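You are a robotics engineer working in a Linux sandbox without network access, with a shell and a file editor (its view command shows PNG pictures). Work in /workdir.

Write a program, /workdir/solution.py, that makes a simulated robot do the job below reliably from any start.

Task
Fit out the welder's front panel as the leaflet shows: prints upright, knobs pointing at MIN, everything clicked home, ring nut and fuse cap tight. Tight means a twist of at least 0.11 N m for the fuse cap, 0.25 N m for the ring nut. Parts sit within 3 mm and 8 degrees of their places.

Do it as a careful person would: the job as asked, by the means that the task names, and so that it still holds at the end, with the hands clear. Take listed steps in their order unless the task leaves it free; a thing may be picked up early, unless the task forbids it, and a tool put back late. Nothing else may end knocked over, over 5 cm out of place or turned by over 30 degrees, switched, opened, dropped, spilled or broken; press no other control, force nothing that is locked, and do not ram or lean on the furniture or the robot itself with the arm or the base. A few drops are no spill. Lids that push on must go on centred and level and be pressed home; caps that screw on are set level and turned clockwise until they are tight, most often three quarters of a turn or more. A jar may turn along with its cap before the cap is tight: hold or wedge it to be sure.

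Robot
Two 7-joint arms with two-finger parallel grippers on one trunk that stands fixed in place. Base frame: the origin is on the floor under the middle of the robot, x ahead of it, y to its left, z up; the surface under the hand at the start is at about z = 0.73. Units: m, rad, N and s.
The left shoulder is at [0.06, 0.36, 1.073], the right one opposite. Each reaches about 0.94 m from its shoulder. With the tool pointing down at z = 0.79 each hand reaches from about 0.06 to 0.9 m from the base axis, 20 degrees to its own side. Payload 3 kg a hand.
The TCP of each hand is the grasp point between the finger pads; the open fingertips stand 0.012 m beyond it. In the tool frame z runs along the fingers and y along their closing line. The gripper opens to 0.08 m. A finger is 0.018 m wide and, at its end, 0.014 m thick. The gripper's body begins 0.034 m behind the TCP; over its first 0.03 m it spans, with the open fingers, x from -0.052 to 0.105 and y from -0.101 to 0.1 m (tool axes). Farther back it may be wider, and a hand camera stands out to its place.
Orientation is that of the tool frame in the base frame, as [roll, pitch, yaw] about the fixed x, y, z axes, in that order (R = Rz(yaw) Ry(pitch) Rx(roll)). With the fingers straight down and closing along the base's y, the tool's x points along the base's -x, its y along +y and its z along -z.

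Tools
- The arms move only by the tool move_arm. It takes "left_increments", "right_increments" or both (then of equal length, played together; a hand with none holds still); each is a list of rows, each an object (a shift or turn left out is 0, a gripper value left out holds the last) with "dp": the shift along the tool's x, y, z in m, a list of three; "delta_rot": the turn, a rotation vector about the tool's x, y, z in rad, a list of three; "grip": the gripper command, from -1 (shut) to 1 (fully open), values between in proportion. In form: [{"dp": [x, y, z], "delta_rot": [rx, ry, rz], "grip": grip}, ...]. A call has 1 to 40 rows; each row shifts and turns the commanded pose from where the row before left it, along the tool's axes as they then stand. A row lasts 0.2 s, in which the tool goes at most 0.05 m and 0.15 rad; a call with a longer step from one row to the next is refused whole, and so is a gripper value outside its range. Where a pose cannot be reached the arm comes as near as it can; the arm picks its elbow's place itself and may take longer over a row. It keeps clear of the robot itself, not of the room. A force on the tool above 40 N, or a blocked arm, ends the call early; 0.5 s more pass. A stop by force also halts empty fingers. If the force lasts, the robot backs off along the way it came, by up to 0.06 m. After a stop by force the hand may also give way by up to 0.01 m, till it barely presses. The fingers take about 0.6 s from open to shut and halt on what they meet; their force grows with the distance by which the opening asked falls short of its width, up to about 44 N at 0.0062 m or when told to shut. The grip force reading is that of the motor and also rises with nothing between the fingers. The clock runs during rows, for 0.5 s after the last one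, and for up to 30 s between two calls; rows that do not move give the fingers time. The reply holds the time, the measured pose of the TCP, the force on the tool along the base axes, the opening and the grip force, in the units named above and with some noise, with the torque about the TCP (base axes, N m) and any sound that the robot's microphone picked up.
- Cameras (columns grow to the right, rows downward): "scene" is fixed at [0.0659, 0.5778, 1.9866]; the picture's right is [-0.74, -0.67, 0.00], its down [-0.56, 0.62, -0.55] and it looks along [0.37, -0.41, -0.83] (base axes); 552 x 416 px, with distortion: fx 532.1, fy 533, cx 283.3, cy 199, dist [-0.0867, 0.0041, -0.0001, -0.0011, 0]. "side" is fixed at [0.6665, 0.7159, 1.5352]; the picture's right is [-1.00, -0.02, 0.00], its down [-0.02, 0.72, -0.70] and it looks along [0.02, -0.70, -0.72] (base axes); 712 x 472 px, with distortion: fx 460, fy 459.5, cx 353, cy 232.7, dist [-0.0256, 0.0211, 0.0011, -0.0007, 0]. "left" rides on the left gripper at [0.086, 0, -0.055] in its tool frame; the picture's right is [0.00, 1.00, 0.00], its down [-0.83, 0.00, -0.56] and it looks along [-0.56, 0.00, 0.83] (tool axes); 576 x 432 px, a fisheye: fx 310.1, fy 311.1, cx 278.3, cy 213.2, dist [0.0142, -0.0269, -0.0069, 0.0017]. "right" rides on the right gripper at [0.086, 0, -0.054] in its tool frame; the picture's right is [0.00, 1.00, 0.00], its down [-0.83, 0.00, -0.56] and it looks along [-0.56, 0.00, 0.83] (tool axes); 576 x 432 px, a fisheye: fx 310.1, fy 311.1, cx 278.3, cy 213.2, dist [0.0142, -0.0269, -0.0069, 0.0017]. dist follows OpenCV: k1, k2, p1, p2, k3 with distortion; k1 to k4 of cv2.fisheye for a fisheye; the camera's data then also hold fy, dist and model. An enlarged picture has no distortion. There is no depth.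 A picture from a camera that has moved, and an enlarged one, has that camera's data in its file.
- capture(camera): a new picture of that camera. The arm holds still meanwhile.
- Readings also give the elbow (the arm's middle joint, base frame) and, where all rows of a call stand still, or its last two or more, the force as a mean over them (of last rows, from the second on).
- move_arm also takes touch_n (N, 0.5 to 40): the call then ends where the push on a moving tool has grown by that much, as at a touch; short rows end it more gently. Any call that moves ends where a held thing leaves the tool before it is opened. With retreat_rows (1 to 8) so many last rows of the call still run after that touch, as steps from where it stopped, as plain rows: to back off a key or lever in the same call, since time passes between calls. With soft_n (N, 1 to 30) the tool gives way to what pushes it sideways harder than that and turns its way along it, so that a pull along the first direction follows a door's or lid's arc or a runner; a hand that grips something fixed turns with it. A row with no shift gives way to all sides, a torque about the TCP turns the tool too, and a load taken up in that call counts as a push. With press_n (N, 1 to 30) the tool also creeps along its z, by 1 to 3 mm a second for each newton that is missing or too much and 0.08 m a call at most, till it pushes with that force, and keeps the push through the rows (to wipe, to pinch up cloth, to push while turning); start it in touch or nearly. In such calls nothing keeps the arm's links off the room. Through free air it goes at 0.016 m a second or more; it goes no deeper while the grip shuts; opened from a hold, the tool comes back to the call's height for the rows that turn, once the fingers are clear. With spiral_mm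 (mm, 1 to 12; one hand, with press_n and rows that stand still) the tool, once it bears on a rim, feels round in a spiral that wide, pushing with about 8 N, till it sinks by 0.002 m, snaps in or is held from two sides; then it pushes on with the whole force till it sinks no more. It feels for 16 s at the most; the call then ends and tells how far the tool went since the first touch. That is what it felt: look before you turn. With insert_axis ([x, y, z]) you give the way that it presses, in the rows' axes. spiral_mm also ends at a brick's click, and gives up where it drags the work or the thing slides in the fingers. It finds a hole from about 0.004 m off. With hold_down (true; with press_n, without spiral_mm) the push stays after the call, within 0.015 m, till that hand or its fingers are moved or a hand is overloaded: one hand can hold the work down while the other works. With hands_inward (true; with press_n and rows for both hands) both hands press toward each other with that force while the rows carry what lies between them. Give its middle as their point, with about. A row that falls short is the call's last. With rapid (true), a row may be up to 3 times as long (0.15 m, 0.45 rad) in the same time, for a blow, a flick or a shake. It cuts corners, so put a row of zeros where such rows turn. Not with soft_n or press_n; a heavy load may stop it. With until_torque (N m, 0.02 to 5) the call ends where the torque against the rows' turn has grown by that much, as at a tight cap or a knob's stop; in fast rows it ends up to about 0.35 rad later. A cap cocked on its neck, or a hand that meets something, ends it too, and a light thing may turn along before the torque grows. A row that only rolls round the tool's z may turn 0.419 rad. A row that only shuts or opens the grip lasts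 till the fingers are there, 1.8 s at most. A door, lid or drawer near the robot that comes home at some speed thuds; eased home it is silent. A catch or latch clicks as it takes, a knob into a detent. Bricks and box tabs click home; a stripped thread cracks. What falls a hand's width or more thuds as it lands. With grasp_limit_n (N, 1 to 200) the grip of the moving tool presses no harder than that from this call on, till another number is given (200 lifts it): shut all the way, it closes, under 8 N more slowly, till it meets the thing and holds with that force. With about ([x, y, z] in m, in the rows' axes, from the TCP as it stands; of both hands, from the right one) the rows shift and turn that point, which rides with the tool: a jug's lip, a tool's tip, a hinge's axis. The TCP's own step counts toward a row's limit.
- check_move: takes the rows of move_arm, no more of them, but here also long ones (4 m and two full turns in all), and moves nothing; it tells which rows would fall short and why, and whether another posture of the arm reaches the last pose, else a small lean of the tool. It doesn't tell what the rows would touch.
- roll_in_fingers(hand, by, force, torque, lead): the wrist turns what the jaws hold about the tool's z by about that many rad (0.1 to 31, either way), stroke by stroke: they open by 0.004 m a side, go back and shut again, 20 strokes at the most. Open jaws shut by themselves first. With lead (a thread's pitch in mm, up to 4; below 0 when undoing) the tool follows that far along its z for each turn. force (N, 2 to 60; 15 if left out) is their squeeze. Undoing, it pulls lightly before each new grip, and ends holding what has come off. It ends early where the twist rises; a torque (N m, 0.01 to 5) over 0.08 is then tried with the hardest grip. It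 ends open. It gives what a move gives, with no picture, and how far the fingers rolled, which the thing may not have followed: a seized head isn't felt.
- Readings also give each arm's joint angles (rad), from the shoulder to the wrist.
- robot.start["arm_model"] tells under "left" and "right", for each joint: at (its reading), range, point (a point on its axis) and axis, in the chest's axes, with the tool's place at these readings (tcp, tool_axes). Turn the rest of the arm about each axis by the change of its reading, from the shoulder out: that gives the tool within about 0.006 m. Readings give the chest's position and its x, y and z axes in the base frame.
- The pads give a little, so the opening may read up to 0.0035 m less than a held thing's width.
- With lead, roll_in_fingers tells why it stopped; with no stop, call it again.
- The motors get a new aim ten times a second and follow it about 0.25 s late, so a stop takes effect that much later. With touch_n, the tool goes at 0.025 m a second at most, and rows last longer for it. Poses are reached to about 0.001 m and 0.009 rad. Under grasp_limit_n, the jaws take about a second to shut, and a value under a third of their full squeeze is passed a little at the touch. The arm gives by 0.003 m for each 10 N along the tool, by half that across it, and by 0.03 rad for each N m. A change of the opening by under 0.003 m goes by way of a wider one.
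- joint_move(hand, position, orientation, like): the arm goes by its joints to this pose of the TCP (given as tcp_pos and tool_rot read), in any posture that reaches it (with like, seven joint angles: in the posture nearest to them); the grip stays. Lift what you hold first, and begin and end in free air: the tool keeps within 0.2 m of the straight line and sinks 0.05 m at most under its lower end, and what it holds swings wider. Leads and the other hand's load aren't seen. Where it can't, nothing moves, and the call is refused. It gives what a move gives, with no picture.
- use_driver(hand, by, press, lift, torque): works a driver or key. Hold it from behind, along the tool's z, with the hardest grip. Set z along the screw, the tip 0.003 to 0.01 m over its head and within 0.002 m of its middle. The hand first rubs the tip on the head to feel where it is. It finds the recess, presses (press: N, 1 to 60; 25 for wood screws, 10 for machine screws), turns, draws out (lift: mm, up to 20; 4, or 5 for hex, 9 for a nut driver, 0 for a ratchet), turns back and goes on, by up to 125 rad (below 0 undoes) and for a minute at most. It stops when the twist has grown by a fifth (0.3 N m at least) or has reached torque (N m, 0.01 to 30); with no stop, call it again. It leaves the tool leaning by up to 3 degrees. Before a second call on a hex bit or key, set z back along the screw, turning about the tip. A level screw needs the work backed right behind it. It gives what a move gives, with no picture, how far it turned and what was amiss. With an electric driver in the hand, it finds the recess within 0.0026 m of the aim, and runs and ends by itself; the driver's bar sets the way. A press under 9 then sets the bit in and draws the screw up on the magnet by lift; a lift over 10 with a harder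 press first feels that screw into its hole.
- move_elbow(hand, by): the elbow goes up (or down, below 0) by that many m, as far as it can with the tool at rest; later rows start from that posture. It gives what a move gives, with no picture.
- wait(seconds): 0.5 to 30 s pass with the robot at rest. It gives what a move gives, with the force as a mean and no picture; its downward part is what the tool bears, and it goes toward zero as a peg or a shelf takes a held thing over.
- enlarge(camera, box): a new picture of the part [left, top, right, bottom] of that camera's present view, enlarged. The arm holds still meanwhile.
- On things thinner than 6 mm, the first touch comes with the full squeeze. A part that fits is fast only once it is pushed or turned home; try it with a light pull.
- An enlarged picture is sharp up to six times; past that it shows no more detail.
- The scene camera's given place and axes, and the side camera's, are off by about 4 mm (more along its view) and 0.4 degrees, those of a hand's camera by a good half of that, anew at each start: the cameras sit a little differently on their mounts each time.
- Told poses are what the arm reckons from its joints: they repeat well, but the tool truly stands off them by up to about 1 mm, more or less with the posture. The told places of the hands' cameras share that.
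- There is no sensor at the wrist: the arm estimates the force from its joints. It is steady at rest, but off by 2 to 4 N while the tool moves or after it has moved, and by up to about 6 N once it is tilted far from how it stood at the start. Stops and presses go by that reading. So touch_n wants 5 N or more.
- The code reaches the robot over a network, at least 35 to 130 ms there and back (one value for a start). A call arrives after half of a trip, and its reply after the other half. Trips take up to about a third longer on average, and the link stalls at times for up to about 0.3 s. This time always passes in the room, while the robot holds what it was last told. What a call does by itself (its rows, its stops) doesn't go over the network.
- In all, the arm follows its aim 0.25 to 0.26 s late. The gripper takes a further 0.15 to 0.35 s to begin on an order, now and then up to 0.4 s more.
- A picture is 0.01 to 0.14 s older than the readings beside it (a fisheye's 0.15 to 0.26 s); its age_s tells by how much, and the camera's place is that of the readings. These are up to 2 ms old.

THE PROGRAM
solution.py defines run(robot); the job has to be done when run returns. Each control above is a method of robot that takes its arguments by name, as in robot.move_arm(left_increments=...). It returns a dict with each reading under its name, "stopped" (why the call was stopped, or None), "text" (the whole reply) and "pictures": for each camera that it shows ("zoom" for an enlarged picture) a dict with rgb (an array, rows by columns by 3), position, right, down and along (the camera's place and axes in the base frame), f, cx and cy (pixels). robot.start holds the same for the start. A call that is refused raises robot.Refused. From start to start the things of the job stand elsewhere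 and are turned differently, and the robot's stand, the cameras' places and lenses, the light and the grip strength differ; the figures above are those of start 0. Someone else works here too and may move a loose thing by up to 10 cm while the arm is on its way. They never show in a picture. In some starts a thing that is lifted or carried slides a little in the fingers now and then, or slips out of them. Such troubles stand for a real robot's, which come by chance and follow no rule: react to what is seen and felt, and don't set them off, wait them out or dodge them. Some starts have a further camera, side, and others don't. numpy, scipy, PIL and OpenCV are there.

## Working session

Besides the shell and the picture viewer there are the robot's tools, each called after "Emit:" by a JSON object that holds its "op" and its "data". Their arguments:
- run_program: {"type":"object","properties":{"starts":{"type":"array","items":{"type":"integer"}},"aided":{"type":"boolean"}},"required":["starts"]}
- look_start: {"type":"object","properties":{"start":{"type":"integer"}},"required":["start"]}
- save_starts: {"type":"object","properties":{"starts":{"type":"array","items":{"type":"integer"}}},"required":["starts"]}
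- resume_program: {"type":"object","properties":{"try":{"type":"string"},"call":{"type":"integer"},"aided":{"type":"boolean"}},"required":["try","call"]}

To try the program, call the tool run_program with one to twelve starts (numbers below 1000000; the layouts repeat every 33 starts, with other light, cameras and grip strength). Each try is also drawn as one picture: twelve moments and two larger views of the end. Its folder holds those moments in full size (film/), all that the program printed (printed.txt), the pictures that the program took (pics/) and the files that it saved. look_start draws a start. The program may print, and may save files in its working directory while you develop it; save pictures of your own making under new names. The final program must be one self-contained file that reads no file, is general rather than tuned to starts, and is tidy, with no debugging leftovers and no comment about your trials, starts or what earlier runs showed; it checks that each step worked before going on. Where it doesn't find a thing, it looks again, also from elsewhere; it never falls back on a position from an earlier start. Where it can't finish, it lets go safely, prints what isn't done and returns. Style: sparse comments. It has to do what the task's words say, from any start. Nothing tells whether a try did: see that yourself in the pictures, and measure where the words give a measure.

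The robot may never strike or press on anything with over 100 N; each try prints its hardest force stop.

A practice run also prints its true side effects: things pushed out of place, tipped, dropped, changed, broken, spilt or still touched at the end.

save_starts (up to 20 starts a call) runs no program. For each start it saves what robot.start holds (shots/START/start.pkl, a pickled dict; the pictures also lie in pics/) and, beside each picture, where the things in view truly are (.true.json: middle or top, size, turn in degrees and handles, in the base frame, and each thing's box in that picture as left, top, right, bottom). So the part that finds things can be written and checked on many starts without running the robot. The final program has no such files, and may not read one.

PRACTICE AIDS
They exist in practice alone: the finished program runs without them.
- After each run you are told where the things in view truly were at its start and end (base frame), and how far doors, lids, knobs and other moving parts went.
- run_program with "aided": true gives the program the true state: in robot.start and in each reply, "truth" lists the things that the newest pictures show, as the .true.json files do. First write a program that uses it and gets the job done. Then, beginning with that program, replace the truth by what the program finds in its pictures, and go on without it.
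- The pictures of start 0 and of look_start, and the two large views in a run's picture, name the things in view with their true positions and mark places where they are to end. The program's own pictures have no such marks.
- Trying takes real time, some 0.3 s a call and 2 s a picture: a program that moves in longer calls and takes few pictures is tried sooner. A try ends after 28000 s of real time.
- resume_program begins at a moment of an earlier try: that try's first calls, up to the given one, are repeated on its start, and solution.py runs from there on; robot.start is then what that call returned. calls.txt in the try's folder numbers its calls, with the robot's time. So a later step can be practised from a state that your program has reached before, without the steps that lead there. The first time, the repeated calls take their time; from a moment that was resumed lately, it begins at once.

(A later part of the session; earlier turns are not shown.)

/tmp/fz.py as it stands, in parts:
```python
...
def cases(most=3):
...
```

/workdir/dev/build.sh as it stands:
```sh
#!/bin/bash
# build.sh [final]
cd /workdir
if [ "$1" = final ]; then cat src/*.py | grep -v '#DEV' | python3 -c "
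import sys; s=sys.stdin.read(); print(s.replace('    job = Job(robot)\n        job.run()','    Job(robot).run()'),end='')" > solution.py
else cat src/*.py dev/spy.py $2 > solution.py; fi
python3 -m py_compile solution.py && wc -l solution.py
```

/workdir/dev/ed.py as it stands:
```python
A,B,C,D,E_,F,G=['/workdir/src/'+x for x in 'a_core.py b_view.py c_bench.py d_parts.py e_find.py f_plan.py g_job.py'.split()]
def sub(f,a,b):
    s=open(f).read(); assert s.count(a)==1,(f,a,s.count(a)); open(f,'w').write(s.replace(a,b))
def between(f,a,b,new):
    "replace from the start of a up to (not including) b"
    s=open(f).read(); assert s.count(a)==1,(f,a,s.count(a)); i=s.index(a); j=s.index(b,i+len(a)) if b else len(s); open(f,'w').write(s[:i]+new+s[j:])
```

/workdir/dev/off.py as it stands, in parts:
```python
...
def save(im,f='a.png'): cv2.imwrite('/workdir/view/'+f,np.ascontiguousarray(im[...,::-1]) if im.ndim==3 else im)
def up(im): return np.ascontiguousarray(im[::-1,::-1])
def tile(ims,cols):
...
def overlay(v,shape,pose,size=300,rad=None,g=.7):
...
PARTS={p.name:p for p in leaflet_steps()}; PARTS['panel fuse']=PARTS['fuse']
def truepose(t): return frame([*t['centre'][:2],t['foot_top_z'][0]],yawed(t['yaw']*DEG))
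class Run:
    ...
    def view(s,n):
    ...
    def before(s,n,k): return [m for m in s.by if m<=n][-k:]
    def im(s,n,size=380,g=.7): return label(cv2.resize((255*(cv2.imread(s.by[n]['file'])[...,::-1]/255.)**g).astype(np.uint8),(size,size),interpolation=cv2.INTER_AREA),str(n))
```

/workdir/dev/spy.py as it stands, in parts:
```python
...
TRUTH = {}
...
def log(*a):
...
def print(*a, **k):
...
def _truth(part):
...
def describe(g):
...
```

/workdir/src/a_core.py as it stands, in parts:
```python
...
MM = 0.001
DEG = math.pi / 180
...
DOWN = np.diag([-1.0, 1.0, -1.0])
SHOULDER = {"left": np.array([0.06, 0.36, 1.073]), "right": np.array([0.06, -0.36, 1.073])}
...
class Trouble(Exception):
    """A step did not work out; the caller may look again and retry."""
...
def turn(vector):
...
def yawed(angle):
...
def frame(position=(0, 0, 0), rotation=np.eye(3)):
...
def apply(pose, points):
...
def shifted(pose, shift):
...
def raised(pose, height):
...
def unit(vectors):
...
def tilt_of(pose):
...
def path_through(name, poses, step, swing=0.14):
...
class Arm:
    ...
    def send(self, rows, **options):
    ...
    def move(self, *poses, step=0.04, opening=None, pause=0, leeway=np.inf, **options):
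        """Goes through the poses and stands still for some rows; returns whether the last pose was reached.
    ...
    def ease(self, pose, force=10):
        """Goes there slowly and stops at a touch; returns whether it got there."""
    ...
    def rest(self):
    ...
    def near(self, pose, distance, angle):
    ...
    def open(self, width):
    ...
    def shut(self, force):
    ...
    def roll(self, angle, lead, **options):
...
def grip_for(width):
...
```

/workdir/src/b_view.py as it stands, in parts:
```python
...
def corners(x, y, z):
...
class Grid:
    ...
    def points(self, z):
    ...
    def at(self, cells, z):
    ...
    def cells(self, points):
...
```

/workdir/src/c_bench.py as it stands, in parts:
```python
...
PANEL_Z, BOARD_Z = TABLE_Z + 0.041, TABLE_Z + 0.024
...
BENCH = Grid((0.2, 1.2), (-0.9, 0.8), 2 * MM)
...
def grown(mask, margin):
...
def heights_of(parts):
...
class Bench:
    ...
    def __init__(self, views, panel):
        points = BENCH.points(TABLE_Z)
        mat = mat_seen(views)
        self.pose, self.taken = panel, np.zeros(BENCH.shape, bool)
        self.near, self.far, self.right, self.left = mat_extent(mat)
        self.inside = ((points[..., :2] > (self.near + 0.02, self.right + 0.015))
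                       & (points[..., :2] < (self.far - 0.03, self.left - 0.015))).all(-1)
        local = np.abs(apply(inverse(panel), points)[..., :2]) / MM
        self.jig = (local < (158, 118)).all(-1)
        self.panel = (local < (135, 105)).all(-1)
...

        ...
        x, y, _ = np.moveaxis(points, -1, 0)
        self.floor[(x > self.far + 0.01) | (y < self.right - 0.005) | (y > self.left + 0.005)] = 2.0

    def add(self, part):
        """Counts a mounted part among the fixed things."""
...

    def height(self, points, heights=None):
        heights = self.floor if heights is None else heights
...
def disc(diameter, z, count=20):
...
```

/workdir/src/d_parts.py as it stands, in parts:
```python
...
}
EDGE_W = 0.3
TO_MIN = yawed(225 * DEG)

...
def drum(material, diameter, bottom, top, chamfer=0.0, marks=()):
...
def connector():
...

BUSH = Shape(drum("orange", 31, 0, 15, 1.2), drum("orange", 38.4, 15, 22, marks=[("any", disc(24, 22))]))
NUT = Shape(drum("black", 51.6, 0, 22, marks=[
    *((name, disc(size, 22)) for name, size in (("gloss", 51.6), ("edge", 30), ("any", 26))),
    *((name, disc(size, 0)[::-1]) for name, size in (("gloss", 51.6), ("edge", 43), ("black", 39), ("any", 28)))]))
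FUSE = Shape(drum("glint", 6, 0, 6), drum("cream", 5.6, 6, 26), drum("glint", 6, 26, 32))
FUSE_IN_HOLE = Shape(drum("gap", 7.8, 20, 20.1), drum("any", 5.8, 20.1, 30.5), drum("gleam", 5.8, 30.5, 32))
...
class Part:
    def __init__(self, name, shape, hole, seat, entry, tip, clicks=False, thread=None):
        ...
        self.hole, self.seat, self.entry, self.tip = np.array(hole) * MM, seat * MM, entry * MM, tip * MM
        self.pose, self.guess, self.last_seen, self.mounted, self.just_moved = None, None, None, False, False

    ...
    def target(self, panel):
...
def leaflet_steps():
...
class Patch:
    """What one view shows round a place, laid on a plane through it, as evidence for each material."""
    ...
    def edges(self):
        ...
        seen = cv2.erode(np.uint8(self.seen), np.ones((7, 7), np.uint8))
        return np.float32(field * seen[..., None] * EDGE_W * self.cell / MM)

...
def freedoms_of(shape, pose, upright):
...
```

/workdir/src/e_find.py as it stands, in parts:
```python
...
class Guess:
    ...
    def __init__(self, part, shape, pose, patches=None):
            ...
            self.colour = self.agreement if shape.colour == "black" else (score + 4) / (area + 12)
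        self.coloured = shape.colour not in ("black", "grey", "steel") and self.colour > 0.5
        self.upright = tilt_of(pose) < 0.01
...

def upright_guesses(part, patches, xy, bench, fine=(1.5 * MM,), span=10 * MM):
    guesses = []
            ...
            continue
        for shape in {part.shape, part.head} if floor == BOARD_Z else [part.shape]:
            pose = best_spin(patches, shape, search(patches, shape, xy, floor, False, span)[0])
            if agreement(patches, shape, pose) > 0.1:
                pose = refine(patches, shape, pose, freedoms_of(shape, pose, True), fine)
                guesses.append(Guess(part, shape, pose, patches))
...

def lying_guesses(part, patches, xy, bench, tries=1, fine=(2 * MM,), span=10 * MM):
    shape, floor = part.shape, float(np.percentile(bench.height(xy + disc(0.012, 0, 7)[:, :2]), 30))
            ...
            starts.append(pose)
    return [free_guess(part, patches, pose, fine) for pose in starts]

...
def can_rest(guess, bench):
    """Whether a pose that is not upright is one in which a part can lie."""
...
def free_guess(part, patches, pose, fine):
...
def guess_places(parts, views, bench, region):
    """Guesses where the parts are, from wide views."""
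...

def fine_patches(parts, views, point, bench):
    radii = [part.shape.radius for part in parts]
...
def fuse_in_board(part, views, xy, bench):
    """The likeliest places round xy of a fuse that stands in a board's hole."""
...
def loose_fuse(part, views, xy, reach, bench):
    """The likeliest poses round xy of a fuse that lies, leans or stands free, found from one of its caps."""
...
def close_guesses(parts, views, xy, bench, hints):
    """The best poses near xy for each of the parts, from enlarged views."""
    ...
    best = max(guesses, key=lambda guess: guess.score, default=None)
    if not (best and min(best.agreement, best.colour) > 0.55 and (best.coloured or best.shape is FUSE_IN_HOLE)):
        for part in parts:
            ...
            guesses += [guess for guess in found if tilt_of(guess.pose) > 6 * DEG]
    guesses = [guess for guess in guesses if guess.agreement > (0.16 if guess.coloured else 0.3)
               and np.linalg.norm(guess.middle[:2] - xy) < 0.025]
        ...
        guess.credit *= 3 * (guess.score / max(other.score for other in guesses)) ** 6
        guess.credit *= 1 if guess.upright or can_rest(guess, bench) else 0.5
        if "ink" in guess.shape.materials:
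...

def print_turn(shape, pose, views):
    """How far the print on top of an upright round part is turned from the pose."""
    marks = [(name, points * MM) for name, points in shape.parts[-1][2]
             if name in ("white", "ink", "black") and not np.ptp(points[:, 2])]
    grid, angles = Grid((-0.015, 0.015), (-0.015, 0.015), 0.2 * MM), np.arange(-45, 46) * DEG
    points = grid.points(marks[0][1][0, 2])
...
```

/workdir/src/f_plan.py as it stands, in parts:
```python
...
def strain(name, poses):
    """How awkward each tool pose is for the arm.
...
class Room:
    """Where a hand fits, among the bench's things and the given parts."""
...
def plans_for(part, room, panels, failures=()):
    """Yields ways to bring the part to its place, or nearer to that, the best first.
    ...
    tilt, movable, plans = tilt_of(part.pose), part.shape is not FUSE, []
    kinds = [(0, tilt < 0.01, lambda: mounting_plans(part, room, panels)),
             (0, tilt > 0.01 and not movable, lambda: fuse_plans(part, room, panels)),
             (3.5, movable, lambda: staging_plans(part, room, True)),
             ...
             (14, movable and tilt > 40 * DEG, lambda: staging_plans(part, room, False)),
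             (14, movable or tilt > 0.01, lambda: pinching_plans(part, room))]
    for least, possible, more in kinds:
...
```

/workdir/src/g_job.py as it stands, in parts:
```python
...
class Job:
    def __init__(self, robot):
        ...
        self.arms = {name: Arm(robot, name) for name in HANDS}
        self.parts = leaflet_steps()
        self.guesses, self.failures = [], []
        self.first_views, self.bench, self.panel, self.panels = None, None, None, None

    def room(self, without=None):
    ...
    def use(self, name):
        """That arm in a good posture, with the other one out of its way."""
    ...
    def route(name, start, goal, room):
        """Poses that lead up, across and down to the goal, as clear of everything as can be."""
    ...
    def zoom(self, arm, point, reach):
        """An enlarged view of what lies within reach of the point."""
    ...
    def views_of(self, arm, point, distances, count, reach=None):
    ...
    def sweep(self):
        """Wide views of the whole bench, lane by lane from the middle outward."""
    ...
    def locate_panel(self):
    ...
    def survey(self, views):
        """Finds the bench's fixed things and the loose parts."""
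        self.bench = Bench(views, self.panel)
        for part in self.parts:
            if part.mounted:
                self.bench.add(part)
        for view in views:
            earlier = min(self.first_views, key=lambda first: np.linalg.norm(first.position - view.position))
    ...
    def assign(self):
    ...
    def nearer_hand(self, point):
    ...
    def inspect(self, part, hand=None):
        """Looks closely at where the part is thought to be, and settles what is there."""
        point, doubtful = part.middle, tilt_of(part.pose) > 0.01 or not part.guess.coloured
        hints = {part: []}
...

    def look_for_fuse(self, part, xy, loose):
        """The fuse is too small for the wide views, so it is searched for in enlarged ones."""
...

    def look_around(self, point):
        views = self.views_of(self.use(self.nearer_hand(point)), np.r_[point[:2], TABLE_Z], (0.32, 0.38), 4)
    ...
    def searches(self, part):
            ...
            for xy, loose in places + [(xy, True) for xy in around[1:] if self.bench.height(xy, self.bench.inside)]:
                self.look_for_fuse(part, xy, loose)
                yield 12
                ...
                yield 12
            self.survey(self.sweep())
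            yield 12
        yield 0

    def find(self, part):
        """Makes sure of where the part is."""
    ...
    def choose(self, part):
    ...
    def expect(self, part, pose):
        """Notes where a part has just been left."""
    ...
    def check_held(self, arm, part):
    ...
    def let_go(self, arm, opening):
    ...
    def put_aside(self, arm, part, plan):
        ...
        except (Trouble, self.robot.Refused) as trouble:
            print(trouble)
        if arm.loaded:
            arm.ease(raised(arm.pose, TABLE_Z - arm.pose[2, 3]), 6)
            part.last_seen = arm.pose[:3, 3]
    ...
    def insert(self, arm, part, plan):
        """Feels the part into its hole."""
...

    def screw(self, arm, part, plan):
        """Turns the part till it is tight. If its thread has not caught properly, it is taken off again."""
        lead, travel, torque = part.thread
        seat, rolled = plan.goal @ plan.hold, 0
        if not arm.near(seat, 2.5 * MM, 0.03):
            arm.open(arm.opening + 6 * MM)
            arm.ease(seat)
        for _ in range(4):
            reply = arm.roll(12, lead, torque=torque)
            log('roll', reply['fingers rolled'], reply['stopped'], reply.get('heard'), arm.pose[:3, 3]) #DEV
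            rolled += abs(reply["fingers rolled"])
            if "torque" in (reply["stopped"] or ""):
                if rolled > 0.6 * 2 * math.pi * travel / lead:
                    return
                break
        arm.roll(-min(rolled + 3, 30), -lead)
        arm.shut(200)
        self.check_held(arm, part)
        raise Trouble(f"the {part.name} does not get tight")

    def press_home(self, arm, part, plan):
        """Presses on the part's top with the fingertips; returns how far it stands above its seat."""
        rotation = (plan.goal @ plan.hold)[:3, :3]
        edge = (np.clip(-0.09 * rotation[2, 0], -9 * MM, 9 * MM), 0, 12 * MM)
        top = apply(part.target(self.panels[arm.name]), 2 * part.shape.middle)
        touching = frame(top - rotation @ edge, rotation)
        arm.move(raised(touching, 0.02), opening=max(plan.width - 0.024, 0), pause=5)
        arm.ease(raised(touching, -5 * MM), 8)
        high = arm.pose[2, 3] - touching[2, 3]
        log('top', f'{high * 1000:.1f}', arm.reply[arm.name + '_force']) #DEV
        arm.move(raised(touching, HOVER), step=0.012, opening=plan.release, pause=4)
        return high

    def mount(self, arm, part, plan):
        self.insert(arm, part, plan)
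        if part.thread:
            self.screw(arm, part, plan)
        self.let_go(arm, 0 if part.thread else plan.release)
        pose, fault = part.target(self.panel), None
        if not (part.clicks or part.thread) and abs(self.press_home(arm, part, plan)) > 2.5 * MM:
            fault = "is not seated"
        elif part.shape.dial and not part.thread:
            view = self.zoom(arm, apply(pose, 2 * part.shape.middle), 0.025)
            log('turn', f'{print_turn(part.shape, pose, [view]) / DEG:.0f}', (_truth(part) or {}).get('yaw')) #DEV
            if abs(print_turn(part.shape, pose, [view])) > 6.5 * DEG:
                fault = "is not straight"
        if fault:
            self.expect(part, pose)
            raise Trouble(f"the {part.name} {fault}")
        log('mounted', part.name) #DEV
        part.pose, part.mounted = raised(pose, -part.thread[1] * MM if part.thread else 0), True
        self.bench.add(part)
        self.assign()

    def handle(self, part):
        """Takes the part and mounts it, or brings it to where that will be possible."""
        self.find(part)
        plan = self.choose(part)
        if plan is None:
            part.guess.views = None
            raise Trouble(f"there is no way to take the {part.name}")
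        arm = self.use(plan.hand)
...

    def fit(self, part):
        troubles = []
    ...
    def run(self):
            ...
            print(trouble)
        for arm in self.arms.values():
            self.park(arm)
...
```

```bash
cd /workdir; export OMP_NUM_THREADS=1; cat > /tmp/e4.py <<'E'
exec(open('/workdir/dev/ed.py').read())
sub(D,'EDGE_W = 0.3\n','')
sub(D,'EDGE_W * self.cell','0.3 * self.cell')
sub(D,'''drum("orange", 31, 0, 15, 1.2), drum(''','''drum("orange", 31, 0, 15, 1.2, marks=[("any", disc(24, 0)[::-1])]),
             drum(''')
sub(D,'''        self.pose, self.guess, self.last_seen, self.mounted, self.just_moved = None, None, None, False, False''',
'''        self.pose, self.guess, self.last_seen = None, None, None
        self.mounted, self.just_moved, self.troubles = False, False, 0''')
sub(E_,'''("black", "grey", "steel") and''','''("black", "grey", "steel", "glint") and''')
sub(E_,'''        for shape in {part.shape, part.head} if floor == BOARD_Z else [part.shape]:''',
'''        for shape in {part.shape, part.head if floor == BOARD_Z else part.shape} - {FUSE}:''')
between(E_,'''    if not (best and min(best.agreement''','''    guesses = [guess for guess in guesses if guess.agreement > (0.16''','''    plain = best and min(best.agreement, best.colour) > 0.55 and (best.coloured or best.shape is FUSE_IN_HOLE)
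    for part in [] if plain and not parts[0].troubles else parts:
        if part.shape is FUSE:
            guesses += loose_fuse(part, views, xy, 0.035, bench)
            continue
        rough = lying_guesses(part, coarse, xy, bench, 4)
        rough += [free_guess(part, coarse, pose, [2 * MM]) for pose in hints.get(part, [])]
        rough.sort(key=lambda guess: -guess.score * (1 if can_rest(guess, bench) else 0.8))
        found = [free_guess(part, fine, guess.pose, (1.5 * MM, 0.6 * MM)) for guess in rough[:2]]
        guesses += [guess for guess in found if tilt_of(guess.pose) > 6 * DEG]
''')
sub(E_,'''        guess.credit *= 1 if guess.upright or can_rest(guess, bench) else 0.5''','''        guess.credit *= 1 if guess.upright or guess.shape is FUSE or can_rest(guess, bench) else 0.5''')
sub(E_,'''def fine_patches(''','''def comb_jig(part, views, bench):
    """Guesses from all over the panel and its jig, where dark parts do not stand out."""
    guesses = []
    for point in apply(bench.pose, corners(np.arange(-3, 4) * 0.05, np.arange(-2, 3) * 0.05, (0.012,))):
        patches = [Patch(view, frame(point), 0.08, 1.25 * MM, bench) for view in views]
        guesses += upright_guesses(part, patches, point[:2], bench, 0.03)
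        guesses += lying_guesses(part, patches, point[:2], bench, span=0.03)
    return guesses


def fine_patches(''')
sub(E_,'''def upright_guesses(part, patches, xy, bench, fine=(1.5 * MM,), span=10 * MM):''','''def upright_guesses(part, patches, xy, bench, span=10 * MM):''')
sub(E_,'''freedoms_of(shape, pose, True), fine)''','''freedoms_of(shape, pose, True), [1.5 * MM])''')
sub(E_,'''tries=1, fine=(2 * MM,), span=10 * MM):''','''tries=1, span=10 * MM):''')
sub(E_,'''    return [free_guess(part, patches, pose, fine) for pose in starts]''','''    return [free_guess(part, patches, pose, [2 * MM]) for pose in starts]''')
sub(F,'''    kinds = [(0, tilt < 0.01, lambda''','''    kinds = [(0, tilt < (0.01 if movable else 45 * DEG), lambda''')
sub(F,'''(0, tilt > 0.01 and not movable, lambda''','''(0, tilt > 20 * DEG and not movable, lambda''')
sub(F,'''(14, movable or tilt > 0.01, lambda''','''(14, movable or tilt > 45 * DEG, lambda''')
between(G,'''    def look_for_fuse(''','''    def look_around(''','''    def comb(self, part, xy, loose=True):
        """Searches enlarged views for what the wide ones miss: the fuse, or a part on the panel."""
        views = self.views_of(self.use(self.nearer_hand(xy)), np.r_[xy, BOARD_Z], (0.33, 0.38), 3, 0.14)
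        found = [] #DEV
        k = len(self.guesses) #DEV
        if views and part.shape is FUSE:
            self.guesses += fuse_in_board(part, views, xy, self.bench)
            self.guesses += loose_fuse(part, views, xy, 0.14, self.bench) if loose else []
        elif views:
            self.guesses += comb_jig(part, views, self.bench)
        self.assign()
        log('fuse' if part.shape is FUSE else 'comb', xy, [describe(g) for g in sorted(self.guesses[k:], key=lambda g: -g.worth)[:4]]) #DEV

''')
sub(G,'self.look_for_fuse(part, xy, loose)','self.comb(part, xy, loose)')
sub(G,'''            self.survey(self.sweep())
            yield 12
''','''            self.survey(self.sweep())
            yield 12
            self.comb(part, self.panel[:2, 3])
            yield 12
''')
sub(G,'''                print(trouble)
                troubles.append''','''                print(trouble)
                part.troubles += 1
                troubles.append''')
sub(G,'''point, doubtful = part.middle, tilt_of(part.pose) > 0.01 or not part.guess.coloured''','''point, doubtful = part.middle, part.troubles or tilt_of(part.pose) > 0.01 or not part.guess.coloured''')
E
python3 /tmp/e4.py; cat > /tmp/b8.py <<'E'
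exec(open('/tmp/fz.py').read())
part.troubles=1
for name,R,V,t,c in cases(3):
    t0=time.time(); G=sorted(close_guesses([part],V,c[:2]+(.004,-.003),R.B,{}),key=lambda g:-g.worth)
    print(name,t['centre'],t['tilt'],[describe(g)+f' s{g.score:.0f}' for g in G[:3]],f'{time.time()-t0:.0f}s',flush=True)
R=Run('025_start160'); V=[R.view(n) for n in R.before(644,3)]; TRUTH['panel fuse']=R.by[644]['truth']['panel fuse']
print([describe(g) for g in close_guesses([part],V,part.target(R.panel)[:2,3],R.B,{})])
for run,n,k,name in (('025_start144',119,2,'amp meter'),('025_start162',426,3,'overheat lens'),('025_start162',433,3,'overheat lens'),('025_start162',444,3,'overheat lens'),('025_start144',586,2,'insulating bush'),('025_start144',615,2,'insulating bush'),('025_start157',412,2,'insulating bush')):
    R=Run(run); p=PARTS[name]; p.troubles=1
    ns=R.before(n,k); V=[R.view(m) for m in ns]; t=[R.by[m]['truth'][name] for m in ns if name in R.by[m]['truth']][-1]; TRUTH[name]=t
    G=sorted(close_guesses([p],V,np.array(t['centre'][:2])+(.002,-.002),R.B,{}),key=lambda g:-g.worth)
    print(run,n,name,[describe(g) for g in G[:3]],flush=True)
E
python3 /tmp/b8.py
```

```text
135 567 [0.598, -0.239, 0.746] 0 ['122/122/w15614 e0.4,0.2 T1/0 s293', '75/75/w274 e0.9,0.1,z1.9 T89/0 s200'] 5s
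135 580 [0.598, -0.239, 0.746] 0 ['56/56/w1240 e-0.6,0.3,z4.9 T1/0 s163'] 5s
135 609 [0.598, -0.239, 0.746] 0 ['98/98/w8396 e-0.3,0.4 s245'] 5s
140 712 [0.536, -0.343, 0.764] 28 ['75/75/w2705 e0.5,0.4 T28/28 s200'] 3s
140 721 [0.536, -0.343, 0.764] 28 ['50/50/w896 e-0.0,0.1 T26/28 s150'] 3s
160 644 [0.651, -0.172, 0.754] 11 [] 5s
160 654 [0.651, -0.172, 0.754] 11 ['68/68/w2035 e0.3,-0.5,z3.3 T12/11 s185'] 5s
160 715 [0.651, -0.172, 0.754] 11 ['88/88/w4233 e-0.4,0.4,z1.7 T12/11 s226'] 5s
162 597 [0.577, -0.265, 0.77] 0 ['85/85/w3808 e0.6,0.3 T1/0 s220', '38/38/w15 e4.4,-0.7,z4.6 T21/0 s126'] 5s
162 605 [0.577, -0.265, 0.77] 0 ['84/84/w3694 e0.3,0.0 T1/0 s218', '40/40/w23 e9.1,-9.2,z12.6 T95/0 s130'] 5s
162 623 [0.577, -0.265, 0.77] 0 ['52/52/w978 e0.5,0.1,z1.0 T1/0 s153'] 5s
164 869 [0.571, -0.201, 0.757] 90 ['110/110/w7915 e0.4,0.7 T90/90 s271', '94/94/w2292 e0.4,0.7 T90/90 s238'] 4s
164 880 [0.571, -0.201, 0.757] 90 ['89/89/w4355 e0.7,0.6 T88/90 s228', '77/77/w1441 e0.6,0.6 T92/90 s203', '34/34/w6 FAR@0.574,-0.206 T66/90 s117'] 5s
164 914 [0.571, -0.201, 0.757] 90 ['96/96/w5421 e-0.1,0.6 T90/90 s243', '85/85/w2090 e-0.0,0.6 T90/90 s220', '36/36/w6 e-1.2,-3.1,z11.2 T51/90 s121'] 5s
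[]
025_start144 119 amp meter ['31/64/w307 e-0.5,-0.1 T81/81', '30/64/w280 e-0.5,-0.1 T80/81']
025_start162 426 overheat lens ['66/53/w323 e1.4,0.6 T81/80', '63/49/w152 e1.2,0.2 T75/80']
025_start162 433 overheat lens ['74/64/w502 e1.1,0.4 T80/80', '74/64/w467 e1.0,0.3 T79/80']
025_start162 444 overheat lens []
025_start144 586 insulating bush ['98/97/w2582 e-1.8,0.3 T179/180', '98/97/w2572 e-1.7,0.3 T179/180', '59/59/w108 e-1.4,1.4 T0/180']Traceback (most recent call last):
  File "/tmp/b8.py", line 10, in <module>
    ns=R.before(n,k); V=[R.view(m) for m in ns]; t=[R.by[m]['truth'][name] for m in ns if name in R.by[m]['truth']][-1]; TRUTH[name]=t
                                                   ~~~~~~~~~~~~~~~~~~~~~~~~~~~~~~~~~~~~~~~~~~~~~~~~~~~~~~~~~~~~~~~~^^^^
IndexError: list index out of range
```

```bash
cd /workdir; export OMP_NUM_THREADS=1; cat > /tmp/b9.py <<'E'
exec(open('/workdir/dev/off.py').read())
import time
R=Run('025_start162'); name='overheat lens'; p=PARTS[name]; p.troubles=1
ns=R.before(444,3); V=[R.view(m) for m in ns]; t=TRUTH[name]=R.by[444]['truth'][name]; print(t)
xy=np.array(t['centre'][:2])+(.002,-.002); bench=R.B
plane = frame(np.r_[xy, np.median(bench.height(xy + disc(0.012, 0, 7)[:, :2])) + 14 * MM]); print(plane[:3,3])
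coarse=[Patch(v,plane,.05,MM,bench) for v in V]; fine=fine_patches([p],V,plane[:3,3],bench)
rough=lying_guesses(p,coarse,xy,bench,4); print([describe(g)+f' s{g.score:.0f}' for g in rough])
F_=[free_guess(p,fine,g.pose,(1.5*MM,.6*MM)) for g in rough]; print([describe(g)+f' s{g.score:.0f}' for g in F_])
save(tile([overlay(v,p.shape,F_[0].pose,300,.035) for v in V]+[R.im(n,300) for n in ns],6))
for run,n,name in (('025_start144',129,'amp meter'),('025_start162',376,'overheat lens')):
    R=Run(run); V=[R.view(m) for m in R.before(n,4)]; TRUTH.update(R.by[n]['truth']); c=np.array(TRUTH[name]['centre']); R.B.floor=np.where(R.B.panel,np.minimum(R.B.floor,PANEL_Z),R.B.floor) ; R.B.taken[:]=False
    t0=time.time(); G=guess_places([PARTS[name]],V,R.B,np.linalg.norm(BENCH.points(0)[...,:2]-c[:2],axis=-1)<.16); print(run,[describe(g) for g in sorted(G,key=lambda g:-g.worth)[:4]],time.time()-t0)
    t0=time.time(); G=comb_jig(PARTS[name],V[:3],R.B); print('comb',[describe(g) for g in sorted(G,key=lambda g:-g.worth)[:4]],time.time()-t0)
E
rm -f view/a.png; python3 /tmp/b9.py
```

```text
{'name': 'overheat lens', 'centre': [0.676, -0.138, 0.778], 'size': [0.017, 0.017, 0.03], 'yaw': -68.0, 'tilt': 80, 'foot_top_z': [0.764, 0.793]}
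[ 0.678 -0.14   0.785]
['0/33/w0 e-8.0,-12.0,z8.6 T25/80 s0', '0/33/w0 e-8.0,-12.0,z1.3 T80/80 s0', '0/33/w0 e-8.0,-12.0,z6.5 T130/80 s0', '0/33/w0 e-8.0,-12.0,z8.6 T25/80 s0']
['0/33/w0 e-8.0,-12.0,z8.6 T25/80 s0', '0/33/w0 e-8.0,-12.0,z1.3 T80/80 s0', '0/33/w0 e-8.0,-12.0,z6.5 T130/80 s0', '0/33/w0 e-8.0,-12.0,z8.6 T25/80 s0']
025_start144 ['-40/33/w0 FAR@0.667,-0.112 T144/81', '0/33/w0 FAR@0.601,0.160 T40/81', '-41/-83/w0 FAR@0.738,-0.002 T83/81', '-71/-89/w0 FAR@0.671,-0.155 T58/81'] 4.882757663726807
comb ['36/69/w187 e0.7,-0.4,z-2.0 T78/81', '33/64/w125 e3.2,-4.1,z-6.2 T75/81', '14/33/w5 FAR@0.717,0.001 T158/81', '4/18/w1 e0.5,-0.9,z-1.5 T66/81'] 39.650941133499146
025_start162 ['37/58/w49 e0.9,0.7 T79/80', '36/60/w48 e1.0,0.6 T81/80', '-8/36/w0 FAR@0.671,-0.168 T82/80', '-27/-44/w0 FAR@0.729,-0.050 T82/80'] 2.936124801635742
comb ['47/69/w90 e1.1,0.2 T74/80', '50/62/w87 e0.3,1.8 T77/80', '41/53/w46 e1.0,0.4 T75/80', '28/38/w14 e0.7,0.7 T76/80'] 14.183839321136475
```

View /workdir/view/a.png

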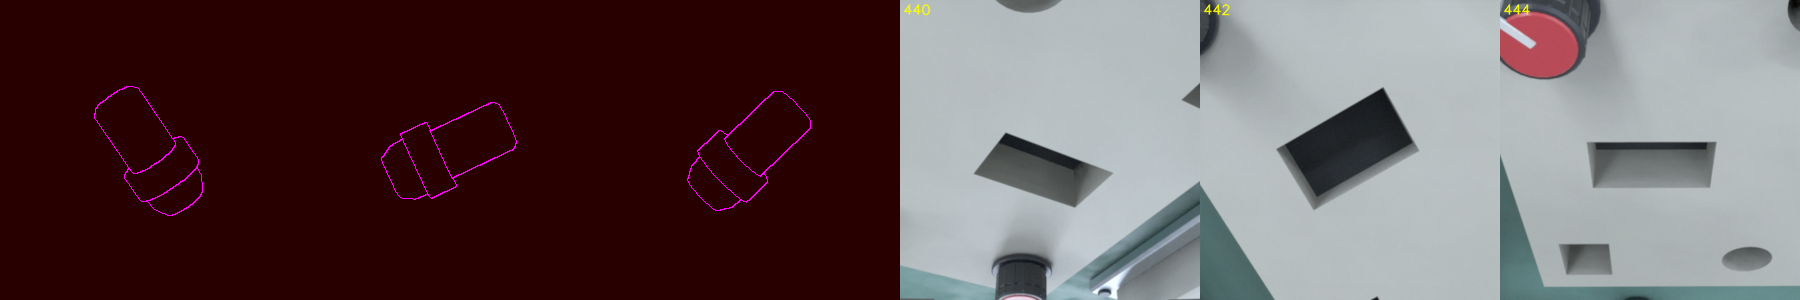

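```bash
cd /workdir; export OMP_NUM_THREADS=1; cat > /tmp/e5.py <<'E'
exec(open('/workdir/dev/ed.py').read())
between(C,'    def add(self, part):','    def height(self','''        self.unfitted = self.floor

    def fix(self, parts):
        """Counts the mounted parts among the fixed things."""
        tops = heights_of([part for part in parts if part.mounted])
        self.floor, self.taken = np.maximum(self.unfitted, tops), grown(tops > 0, 4 * MM)

''')
sub(C,'''(y > self.left + 0.005)] = 2.0

        self.unfitted''','''(y > self.left + 0.005)] = 2.0
        self.unfitted''')
sub(G,'''        for part in self.parts:
            if part.mounted:
                self.bench.add(part)
''','''        self.bench.fix(self.parts)
''')
sub(D,'''self.mounted, self.just_moved, self.troubles = False, False, 0''','''self.mounted, self.just_moved, self.attempts, self.troubles = False, False, 0, 0''')
sub(E_,'''def print_turn(shape, pose, views):
    """How far the print on top of an upright round part is turned from the pose."""''','''def print_turn(shape, pose, views, most=45):
    """How far the print on top of an upright round part is turned from the pose, within so many degrees."""''')
sub(E_,'np.arange(-45, 46) * DEG','np.arange(-most, most + 1) * DEG')
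between(G,'    def screw(self','    def press_home(','''    def screw(self, arm, part, plan):
        """Turns the part till it is tight. If that fails, or turns the connector along, it is taken off again."""
        lead, travel, torque = part.thread
        seat, rolled, fault = plan.goal @ plan.hold, 0, "does not get tight"
        if not arm.near(seat, 2.5 * MM, 0.03):
            arm.open(arm.opening + 6 * MM)
            arm.ease(seat)
        for _ in range(4):
            reply = arm.roll(12, lead, torque=torque)
            log('roll', reply['fingers rolled'], reply['stopped'], reply.get('heard'), arm.pose[:3, 3]) #DEV
            rolled += abs(reply["fingers rolled"])
            if tight := "torque" in (reply["stopped"] or ""):
                break
        if tight and rolled > 0.6 * 2 * math.pi * travel / lead:
            self.let_go(arm, 0)
            if part.shape is not NUT or self.is_straight(arm, self.connector):
                return
            arm.ease(raised(seat, -travel * MM))
            arm.loaded, fault = True, "has turned the connector"
        arm.roll(-min(rolled + 3, 30), -lead)
        arm.shut(200)
        self.check_held(arm, part)
        raise Trouble(f"the {part.name} {fault}")

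    def is_straight(self, arm, part):
        """Whether the print of a part in its place is upright, seen from where the arm is."""
        pose = part.target(self.panel)
        view = self.zoom(arm, apply(pose, 2 * part.shape.middle), 0.025)
        log('turn', part.name, f'{print_turn(part.shape, pose, [view], 180) / DEG:.0f}', (_truth(part) or {}).get('yaw')) #DEV
        return abs(print_turn(part.shape, pose, [view], 180)) < 6.5 * DEG

    def reject(self, part, fault):
        """Notes that a part in its place has to be taken out and fitted anew."""
        part.mounted = False
        self.bench.fix(self.parts)
        self.expect(part, part.target(self.panel))
        raise Trouble(f"the {part.name} {fault}")

''')
between(G,'    def mount(self','    def handle(self','''    def mount(self, arm, part, plan):
        self.insert(arm, part, plan)
        if part.thread:
            self.screw(arm, part, plan)
        else:
            self.let_go(arm, plan.release)
            if not part.clicks and abs(self.press_home(arm, part, plan)) > 2.5 * MM:
                self.reject(part, "is not seated")
            if part.shape.dial and not self.is_straight(arm, part):
                self.reject(part, "is not straight")
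        log('mounted', part.name) #DEV
        part.pose, part.mounted = raised(part.target(self.panel), -part.thread[1] * MM if part.thread else 0), True
        self.bench.fix(self.parts)
        self.assign()

    def recheck_connector(self):
        """Nothing keys the connector, so a mishap with the nut may have turned it."""
        top = apply(self.connector.pose, 2 * self.connector.shape.middle)
        views = self.views_of(self.use(self.nearer_hand(top)), top, (0.21, 0.27), 2, 0.025)
        log('recheck', print_turn(self.connector.shape, self.connector.pose, views, 180) / DEG, (_truth(self.connector) or {}).get('yaw')) #DEV
        if views and abs(print_turn(self.connector.shape, self.connector.pose, views, 180)) > 4.5 * DEG:
            self.reject(self.connector, "has turned")

''')
sub(G,'''        self.find(part)
        plan = self.choose(part)
''','''        self.find(part)
        if part.shape is NUT and part.troubles and np.linalg.norm((part.pose - self.connector.pose)[:2, 3]) > 0.03:
            self.recheck_connector()
        plan = self.choose(part)
''')
between(G,'    def fit(self, part):','        for arm in self.arms.values():','''    def fit_parts(self):
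        """Works on the first step that is not done, till all are or one has used up its attempts."""
        while todo := [part for part in self.parts if not part.mounted]:
            todo = [part for part in todo if not hasattr(part, 'skip')] #DEV
            if not todo: return #DEV
            part = todo[0]
            part.attempts += 1
            if part.attempts > 14 or part.troubles > 5: #DEV
                print(f"not done: the {part.name}"); part.skip = True; continue #DEV
            if part.attempts > 14:
                return
            try:
                self.handle(part)
            except (Trouble, self.robot.Refused) as trouble:
                print(trouble)
                part.troubles += 1
                part.troubles += 4 * ("to be found" in str(trouble)) #DEV

    def run(self):
        try:
            self.locate_panel()
            self.survey(self.first_views)
            self.fit_parts()
        except (Trouble, self.robot.Refused) as trouble:
            print(trouble)
''')
sub(G,'''        self.parts = leaflet_steps()
''','''        self.parts = leaflet_steps()
        self.connector = next(part for part in self.parts if part.name == "torch connector")
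''')
E
python3 /tmp/e5.py; dev/build.sh dev; python3 dev/show.py 025_start164 'power rocker|check' | cut -c1-300 | head -30
```

```text
2436 solution.py
== 025_start164
#74 inspect volt meter left 2 [volt meter:85/90/w5467 e1.5,1.1 y-0.4, power rocker:72/76/w104 FAR@0.517,0.438 y124.3]
#99 inspect volt meter left 2 [volt meter:90/95/w6353 e2.5,-0.8 y0.0, power rocker:79/81/w166 FAR@0.382,0.003 y70.6, voltage knob:62/76/w1 FAR@0.378,-0.001 y-27.3]
#208 inspect gas rocker right 3 [gas rocker:94/95/w5043 e0.7,0.8 y0.1, power rocker:84/-39/w433 FAR@0.429,0.188 T176/0, power rocker:84/-39/w433 FAR@0.429,0.188 T176/0]
#244 inspect power rocker left 2 [power rocker:84/85/w4040 e3.9,0.6 y-0.1, voltage knob:76/85/w82 FAR@0.926,0.275 y178.2]
#244 !! there is no way to take the power rocker
#244 !! not done: the power rocker
#1364 !! not done: power rocker, ring nut, fuse
```

```bash
cd /workdir; export OMP_NUM_THREADS=1; python3 dev/show.py 025_start164 236 246 300; python3 dev/show.py 023_start131 'power rocker' | cut -c1-260 | head; cat > /tmp/b10.py <<'E'
exec(open('/workdir/dev/off.py').read())
import time
R=Run('025_start164'); name='power rocker'; p=PARTS[name]
ns=R.before(244,2); V=[R.view(m) for m in ns]; t=TRUTH[name]=R.by[244]['truth'][name]; print(t,[v.position for v in V],R.B.far,R.panel[:3,3])
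G=sorted(close_guesses([p],V,np.array(t['centre'][:2]),R.B,{}),key=lambda g:-g.worth); print([describe(g) for g in G]); 
for dx in (0,-.002,-.004,.002):
    p.pose=shifted(G[0].pose,(dx,0,0)); room=Room(R.B,[])
    t0=time.time(); P=list(plans_for(p,room,R.panels)); print(dx,len(P),[(q.hand,q.final,round(q.cost,1),round(np.arccos(-(p.pose@q.grip)[2,2])/DEG)) for q in P[:5]],time.time()-t0)
c=tuple(np.round(BENCH.cells(p.middle)).astype(int)); H=R.B.floor[c[0]-100:c[0]+100,c[1]-100:c[1]+100]; h=np.uint8(np.clip((H-.73)*1500,0,255)); h[98:103,98:103]=255
save(tile([R.im(n,400) for n in ns]+[cv2.resize(up(h),(400,400),interpolation=0)],3))
E
rm -f view/a.png; python3 /tmp/b10.py
```

```text
== 025_start164
#236 insert 3 [1.4 -0.7 0.2] snap 24.0 [-1.4, -1, 1.5] row10 it sank and bears again, or is held from two sides;
#238 mounted gas rocker
#244 inspect power rocker left 2 [power rocker:84/85/w4040 e3.9,0.6 y-0.1, voltage knob:76/85/w82 FAR@0.926,0.275 y178.2]
#244 !! there is no way to take the power rocker
#244 !! not done: the power rocker
== 023_start131
#65 inspect volt meter left 2 [volt meter:92/97/w6709 e0.9,0.9 y-0.4, power rocker:71/74/w52 FAR@0.517,0.438 y123.8]
#179 inspect power rocker left 2 [power rocker:88/88/w4516 e2.3,1.2 y-0.9, voltage knob:77/86/w71 FAR@0.924,0.275 y177.6]
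#180 plan power rocker left stage 19.9 pitch 50 at [12.0 0.0 28.0] w 32 open 44 rel 44 goal [0.3706 -0.0011 0.7308] tilt 5
#199 inspect power rocker right 2 [power rocker:91/91/w4242 e-0.4,0.6 y0.6]
#202 plan power rocker right final 0.3 pitch 0 at [0.0 0.0 30.2] w 25 open 37 rel 37 goal [0.7258 -0.0696 0.7535] tilt 0
#213 in hand power rocker [[-0.9002 -0.2754 0.3505], tilt, 0, yaw, -89]
#219 mounted power rocker
{'name': 'power rocker', 'centre': [0.919, 0.276, 0.745], 'size': [0.025, 0.032, 0.03], 'yaw': 138.0, 'tilt': 0, 'foot_top_z': [0.73, 0.759]} [array([0.78 , 0.362, 0.958]), array([0.714, 0.28 , 0.918])] 1.042 [0.661 0.031 0.771]
['84/86/w4089 e3.8,0.9 y0.3']
0 1 [('left', False, np.float64(18.0), 60)] 4.638615131378174
-0.002 1 [('left', False, np.float64(17.0), 55)] 0.6442229747772217
-0.004 1 [('left', False, np.float64(15.0), 60)] 0.6536035537719727
0.002 1 [('left', False, np.float64(22.8), 60)] 0.5982663631439209
```

View /workdir/view/a.png

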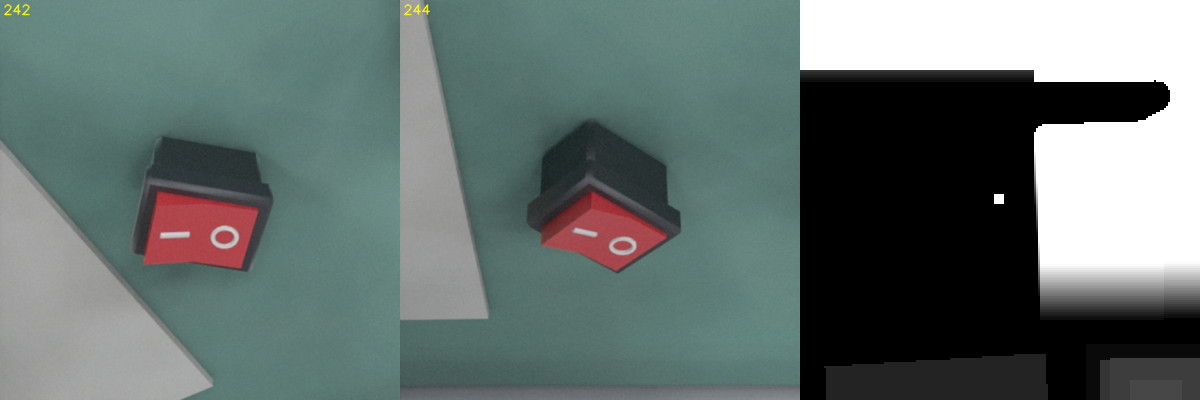

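```bash
cd /workdir; export OMP_NUM_THREADS=1; cat > /tmp/b11.py <<'E'
exec(open('/workdir/dev/off.py').read())
import time
R=Run('025_start164'); name='power rocker'; p=PARTS[name]
t=R.by[244]['truth'][name]; p.pose=shifted(truepose(t),(.003,0,0)); room=Room(R.B,[])
print([ (k,v) for k,v in R.by[min(R.by)]['truth'].items() if 'leaf' in k or 'card' in k], [ (k,v) for n in list(R.by)[:18] for k,v in R.by[n]['truth'].items() if k not in PARTS and 'leaf' in k][:1])
hull=apply(p.pose,p.shape.hull)-p.middle; outward=unit((p.middle-SHOULDER['left'])*(1,1,0)); rows=[]
for out in range(0,71,5):
    line=''
    for side in range(-50,51,5):
        lean=np.cross(outward,(0,0,out))+side*outward
        Rs=[turn(lean*DEG)@yawed(y*DEG)@DOWN for y in range(0,360,5)]
        poses=np.array([frame(p.middle+r@(0,((hull@r[:,1]).max()+(hull@r[:,1]).min())/2,-.009),r) for r in Rs]); W=np.array([np.ptp(hull@r[:,1]) for r in Rs])
        c,o=room.fit('left',poses,W,.0005); ok=np.isfinite(c)
        if ok.any():
            sl=np.abs(poses[:,2,1]); i=np.where(ok,sl,9).argmin(); line+=f'{sl[i]*100:3.0f}/{c[i]:<3.0f}'
        else: line+='   .   ' if np.isfinite(strain('left',poses)).any() else '   x   '
    print(out,line)
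E
python3 /tmp/b11.py
```

```text
[] [('front panel leaflet', {'name': 'front panel leaflet', 'centre': [0.899, 0.026, 0.863], 'size': [0.42, 0.193, 0.265], 'yaw': -89.0, 'tilt': 0, 'foot_top_z': [0.73, 0.995]})]
0    x      x      x      x      x      x      x      x      x      x      x      x      x      x      x      x      x      x      x      x      x   
5    x      x      x      x      x      x      x      x      x      x      x      x      x      x      x      x      x      x      x      x      x   
10    x      x      x      x      x      x      x      x      x      x      x      x      x      x      x      x      x      x      x      x      x   
15    x      x      x      x      x      x      x      x      x      x      x      x      x      x      x      x      x      x      x      x      x   
20    x      x      x      x      x      x      x      x      x      x      x      x      x      x      x      x      x      x      x      x      x   
25    x      x      x      x      x      x      x      x      x      x      x      x      x      x      x      x      x      x      x      x      x   
30    x      x      x      x      x      .      .      .      .      .      .      .      .      .      .      .      x      x      x      x      x   
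35    x      x      x      .      .      .      .      .      .      .      .      .      .      .      .      .      .      .      x      x      x   
40    x      x      .      .      .      .      .      .      .      .      .      .      .      .      .      .      .      .      .      x      x   
45    x      .      .      .      .      .      .      .      .      .      .      .      .      .      .      .      .      .      .      .      x   
50    x      x      x      x      x      x      x      x      x      x      x      x      x      x      x      x      x      x      x      x      x   
55    x      x      x      x      x      x      x      x      x      x      x      x      x      x      x      x      x      x      x      x      x   
60    x      x      x      x      x      x      x      x      x      x      x      x      x      x      x      x      x      x      x      x      x   
65    x      x      x      x      x      x      x      x      x      x      x      x      x      x      x      x      x      x      x      x      x   
70    x      x      x      x      x      x      x      x      x      x      x      x      x      x      x      x      x      x      x      x      x   
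```

```bash
cd /workdir; export OMP_NUM_THREADS=1; cat > /tmp/b12.py <<'E'
exec(open('/workdir/dev/off.py').read())
import time
for run,n in (('025_start164',244),('023_start131',179)):
    R=Run(run); name='power rocker'; p=PARTS[name]
    t=R.by[n]['truth'][name]; room=Room(R.B,[])
    c=tuple(np.round(BENCH.cells(t['centre'])).astype(int)); print(run,t['centre'],'gap',[2*np.argmax(R.B.floor[c[0]+k,c[1]::-1]>.76) for k in (0,-20,-40,-50)],'front',BENCH.at((np.argmax(R.B.foreign[c[0]-75:,c[1]-30])+c[0]-75,0),0)[0])
    for d in ((0,0),(4,0),(8,0),(4,-3),(4,-6),(4,3)):
        p.pose=shifted(truepose(t),(d[0]*MM,d[1]*MM,0)); P=list(plans_for(p,room,R.panels)); print(d,[(round(float(q.cost),1),round(np.arccos(-(p.pose@q.grip)[2,2])/DEG),round(q.opening*1000)) for q in P[:5]])
E
python3 /tmp/b12.py; python3 dev/show.py 023_start131 179 200 200
```

```text
025_start164 [0.919, 0.276, 0.745] gap [np.int64(38), np.int64(40), np.int64(40), np.int64(42)] front 0.804
(0, 0) [(15.0, 60, 48)]
(4, 0) [(18.0, 60, 45)]
(8, 0) [(22.9, 60, 45)]
(4, -3) [(22.0, 50, 46)]
(4, -6) [(22.0, 50, 46)]
(4, 3) [(18.0, 60, 45)]
023_start131 [0.919, 0.276, 0.745] gap [np.int64(40), np.int64(40), np.int64(42), np.int64(42)] front 0.806
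(0, 0) [(13.9, 55, 49)]
(4, 0) [(17.0, 55, 46)]
(8, 0) [(22.9, 60, 45)]
(4, -3) [(18.0, 60, 45)]
(4, -6) [(18.0, 60, 45)]
(4, 3) [(16.3, 50, 46)]
== 023_start131
#179 inspect power rocker left 2 [power rocker:88/88/w4516 e2.3,1.2 y-0.9, voltage knob:77/86/w71 FAR@0.924,0.275 y177.6]
#180 plan power rocker left stage 19.9 pitch 50 at [12.0 0.0 28.0] w 32 open 44 rel 44 goal [0.3706 -0.0011 0.7308] tilt 5
#182 last look 75/84/w627 e2.3,1.2 y-0.9 bare 0.03 there 0.96 alone [-0.7026 0.6926 0]
#187 grip 31.2 of 31.6 [1.7, -3.8, -0.6]
#191 put down [-0.6997 0.0526 0.7501] None
#195   . joint_move left [-0.15, -0.45, 0.12, 2.19, 0.06, 1.39, -0.05]
#199 inspect power rocker right 2 [power rocker:91/91/w4242 e-0.4,0.6 y0.6]
```

```bash
cd /workdir; cat > dev/x2.py <<'E'

# ---- forced drops
DROP_P = 0.25
_carry = Job.carry
def _rng(self):
    if not hasattr(self, 'rng'):
        self.rng = np.random.default_rng(int(self.robot.start['pictures']['scene']['rgb'].sum()) + DROP_SEED); self.dropped = set()
    return self.rng
def carry(self, arm, part, goal):
    _rng(self)
    if part.name not in self.dropped:
        self.dropped.add(part.name)
        if self.rng.random() < DROP_P * (3.2 if part.shape is FUSE else 1.6 if part.shape.colour == 'black' else 1):
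            path = path_through(arm.name, [arm.pose, *self.route(arm.name, arm.pose, goal, self.room())], 0.04)
            k = int(self.rng.integers(1, len(path)))
            over = [i for i, p in enumerate(path[:-1]) if i and self.bench.height(p[:3, 3], self.bench.panel)]
            if over and self.rng.random() < 0.6: k = max(int(self.rng.choice(over)) - 1, 1)
            if k > 2: arm.move(*path[1:k - 1], leeway=(self.bench.left if arm.name == 'left' else -self.bench.right) - 0.105)
            rows = Arm.rows([arm.pose] + path[max(k - 1, 1):k + 2]) or [{}]
            rows[0]['grip'] = grip_for(arm.opening + 0.014)
            arm.send(rows); arm.rest(); arm.shut(200)
            log('DROP', part.name, arm.pose[:3, 3])
            self.check_held(arm, part)
    return _carry(self, arm, part, goal)
Job.carry = carry
_mount = Job.mount
def mount(self, arm, part, plan):
    if part is self.connector and not hasattr(self, 'twisted'):
        self.twisted = _rng(self).random() < 0.3
        if self.twisted:
            log('TWIST'); plan.goal = plan.goal @ frame(rotation=yawed(-14 * DEG)); self.is_straight = lambda *a: True
            try: return _mount(self, arm, part, plan)
            finally: del self.is_straight
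    return _mount(self, arm, part, plan)
Job.mount = mount
DROP_SEED = 0
E
dev/build.sh dev dev/x2.py
```

```text
2472 solution.py
```

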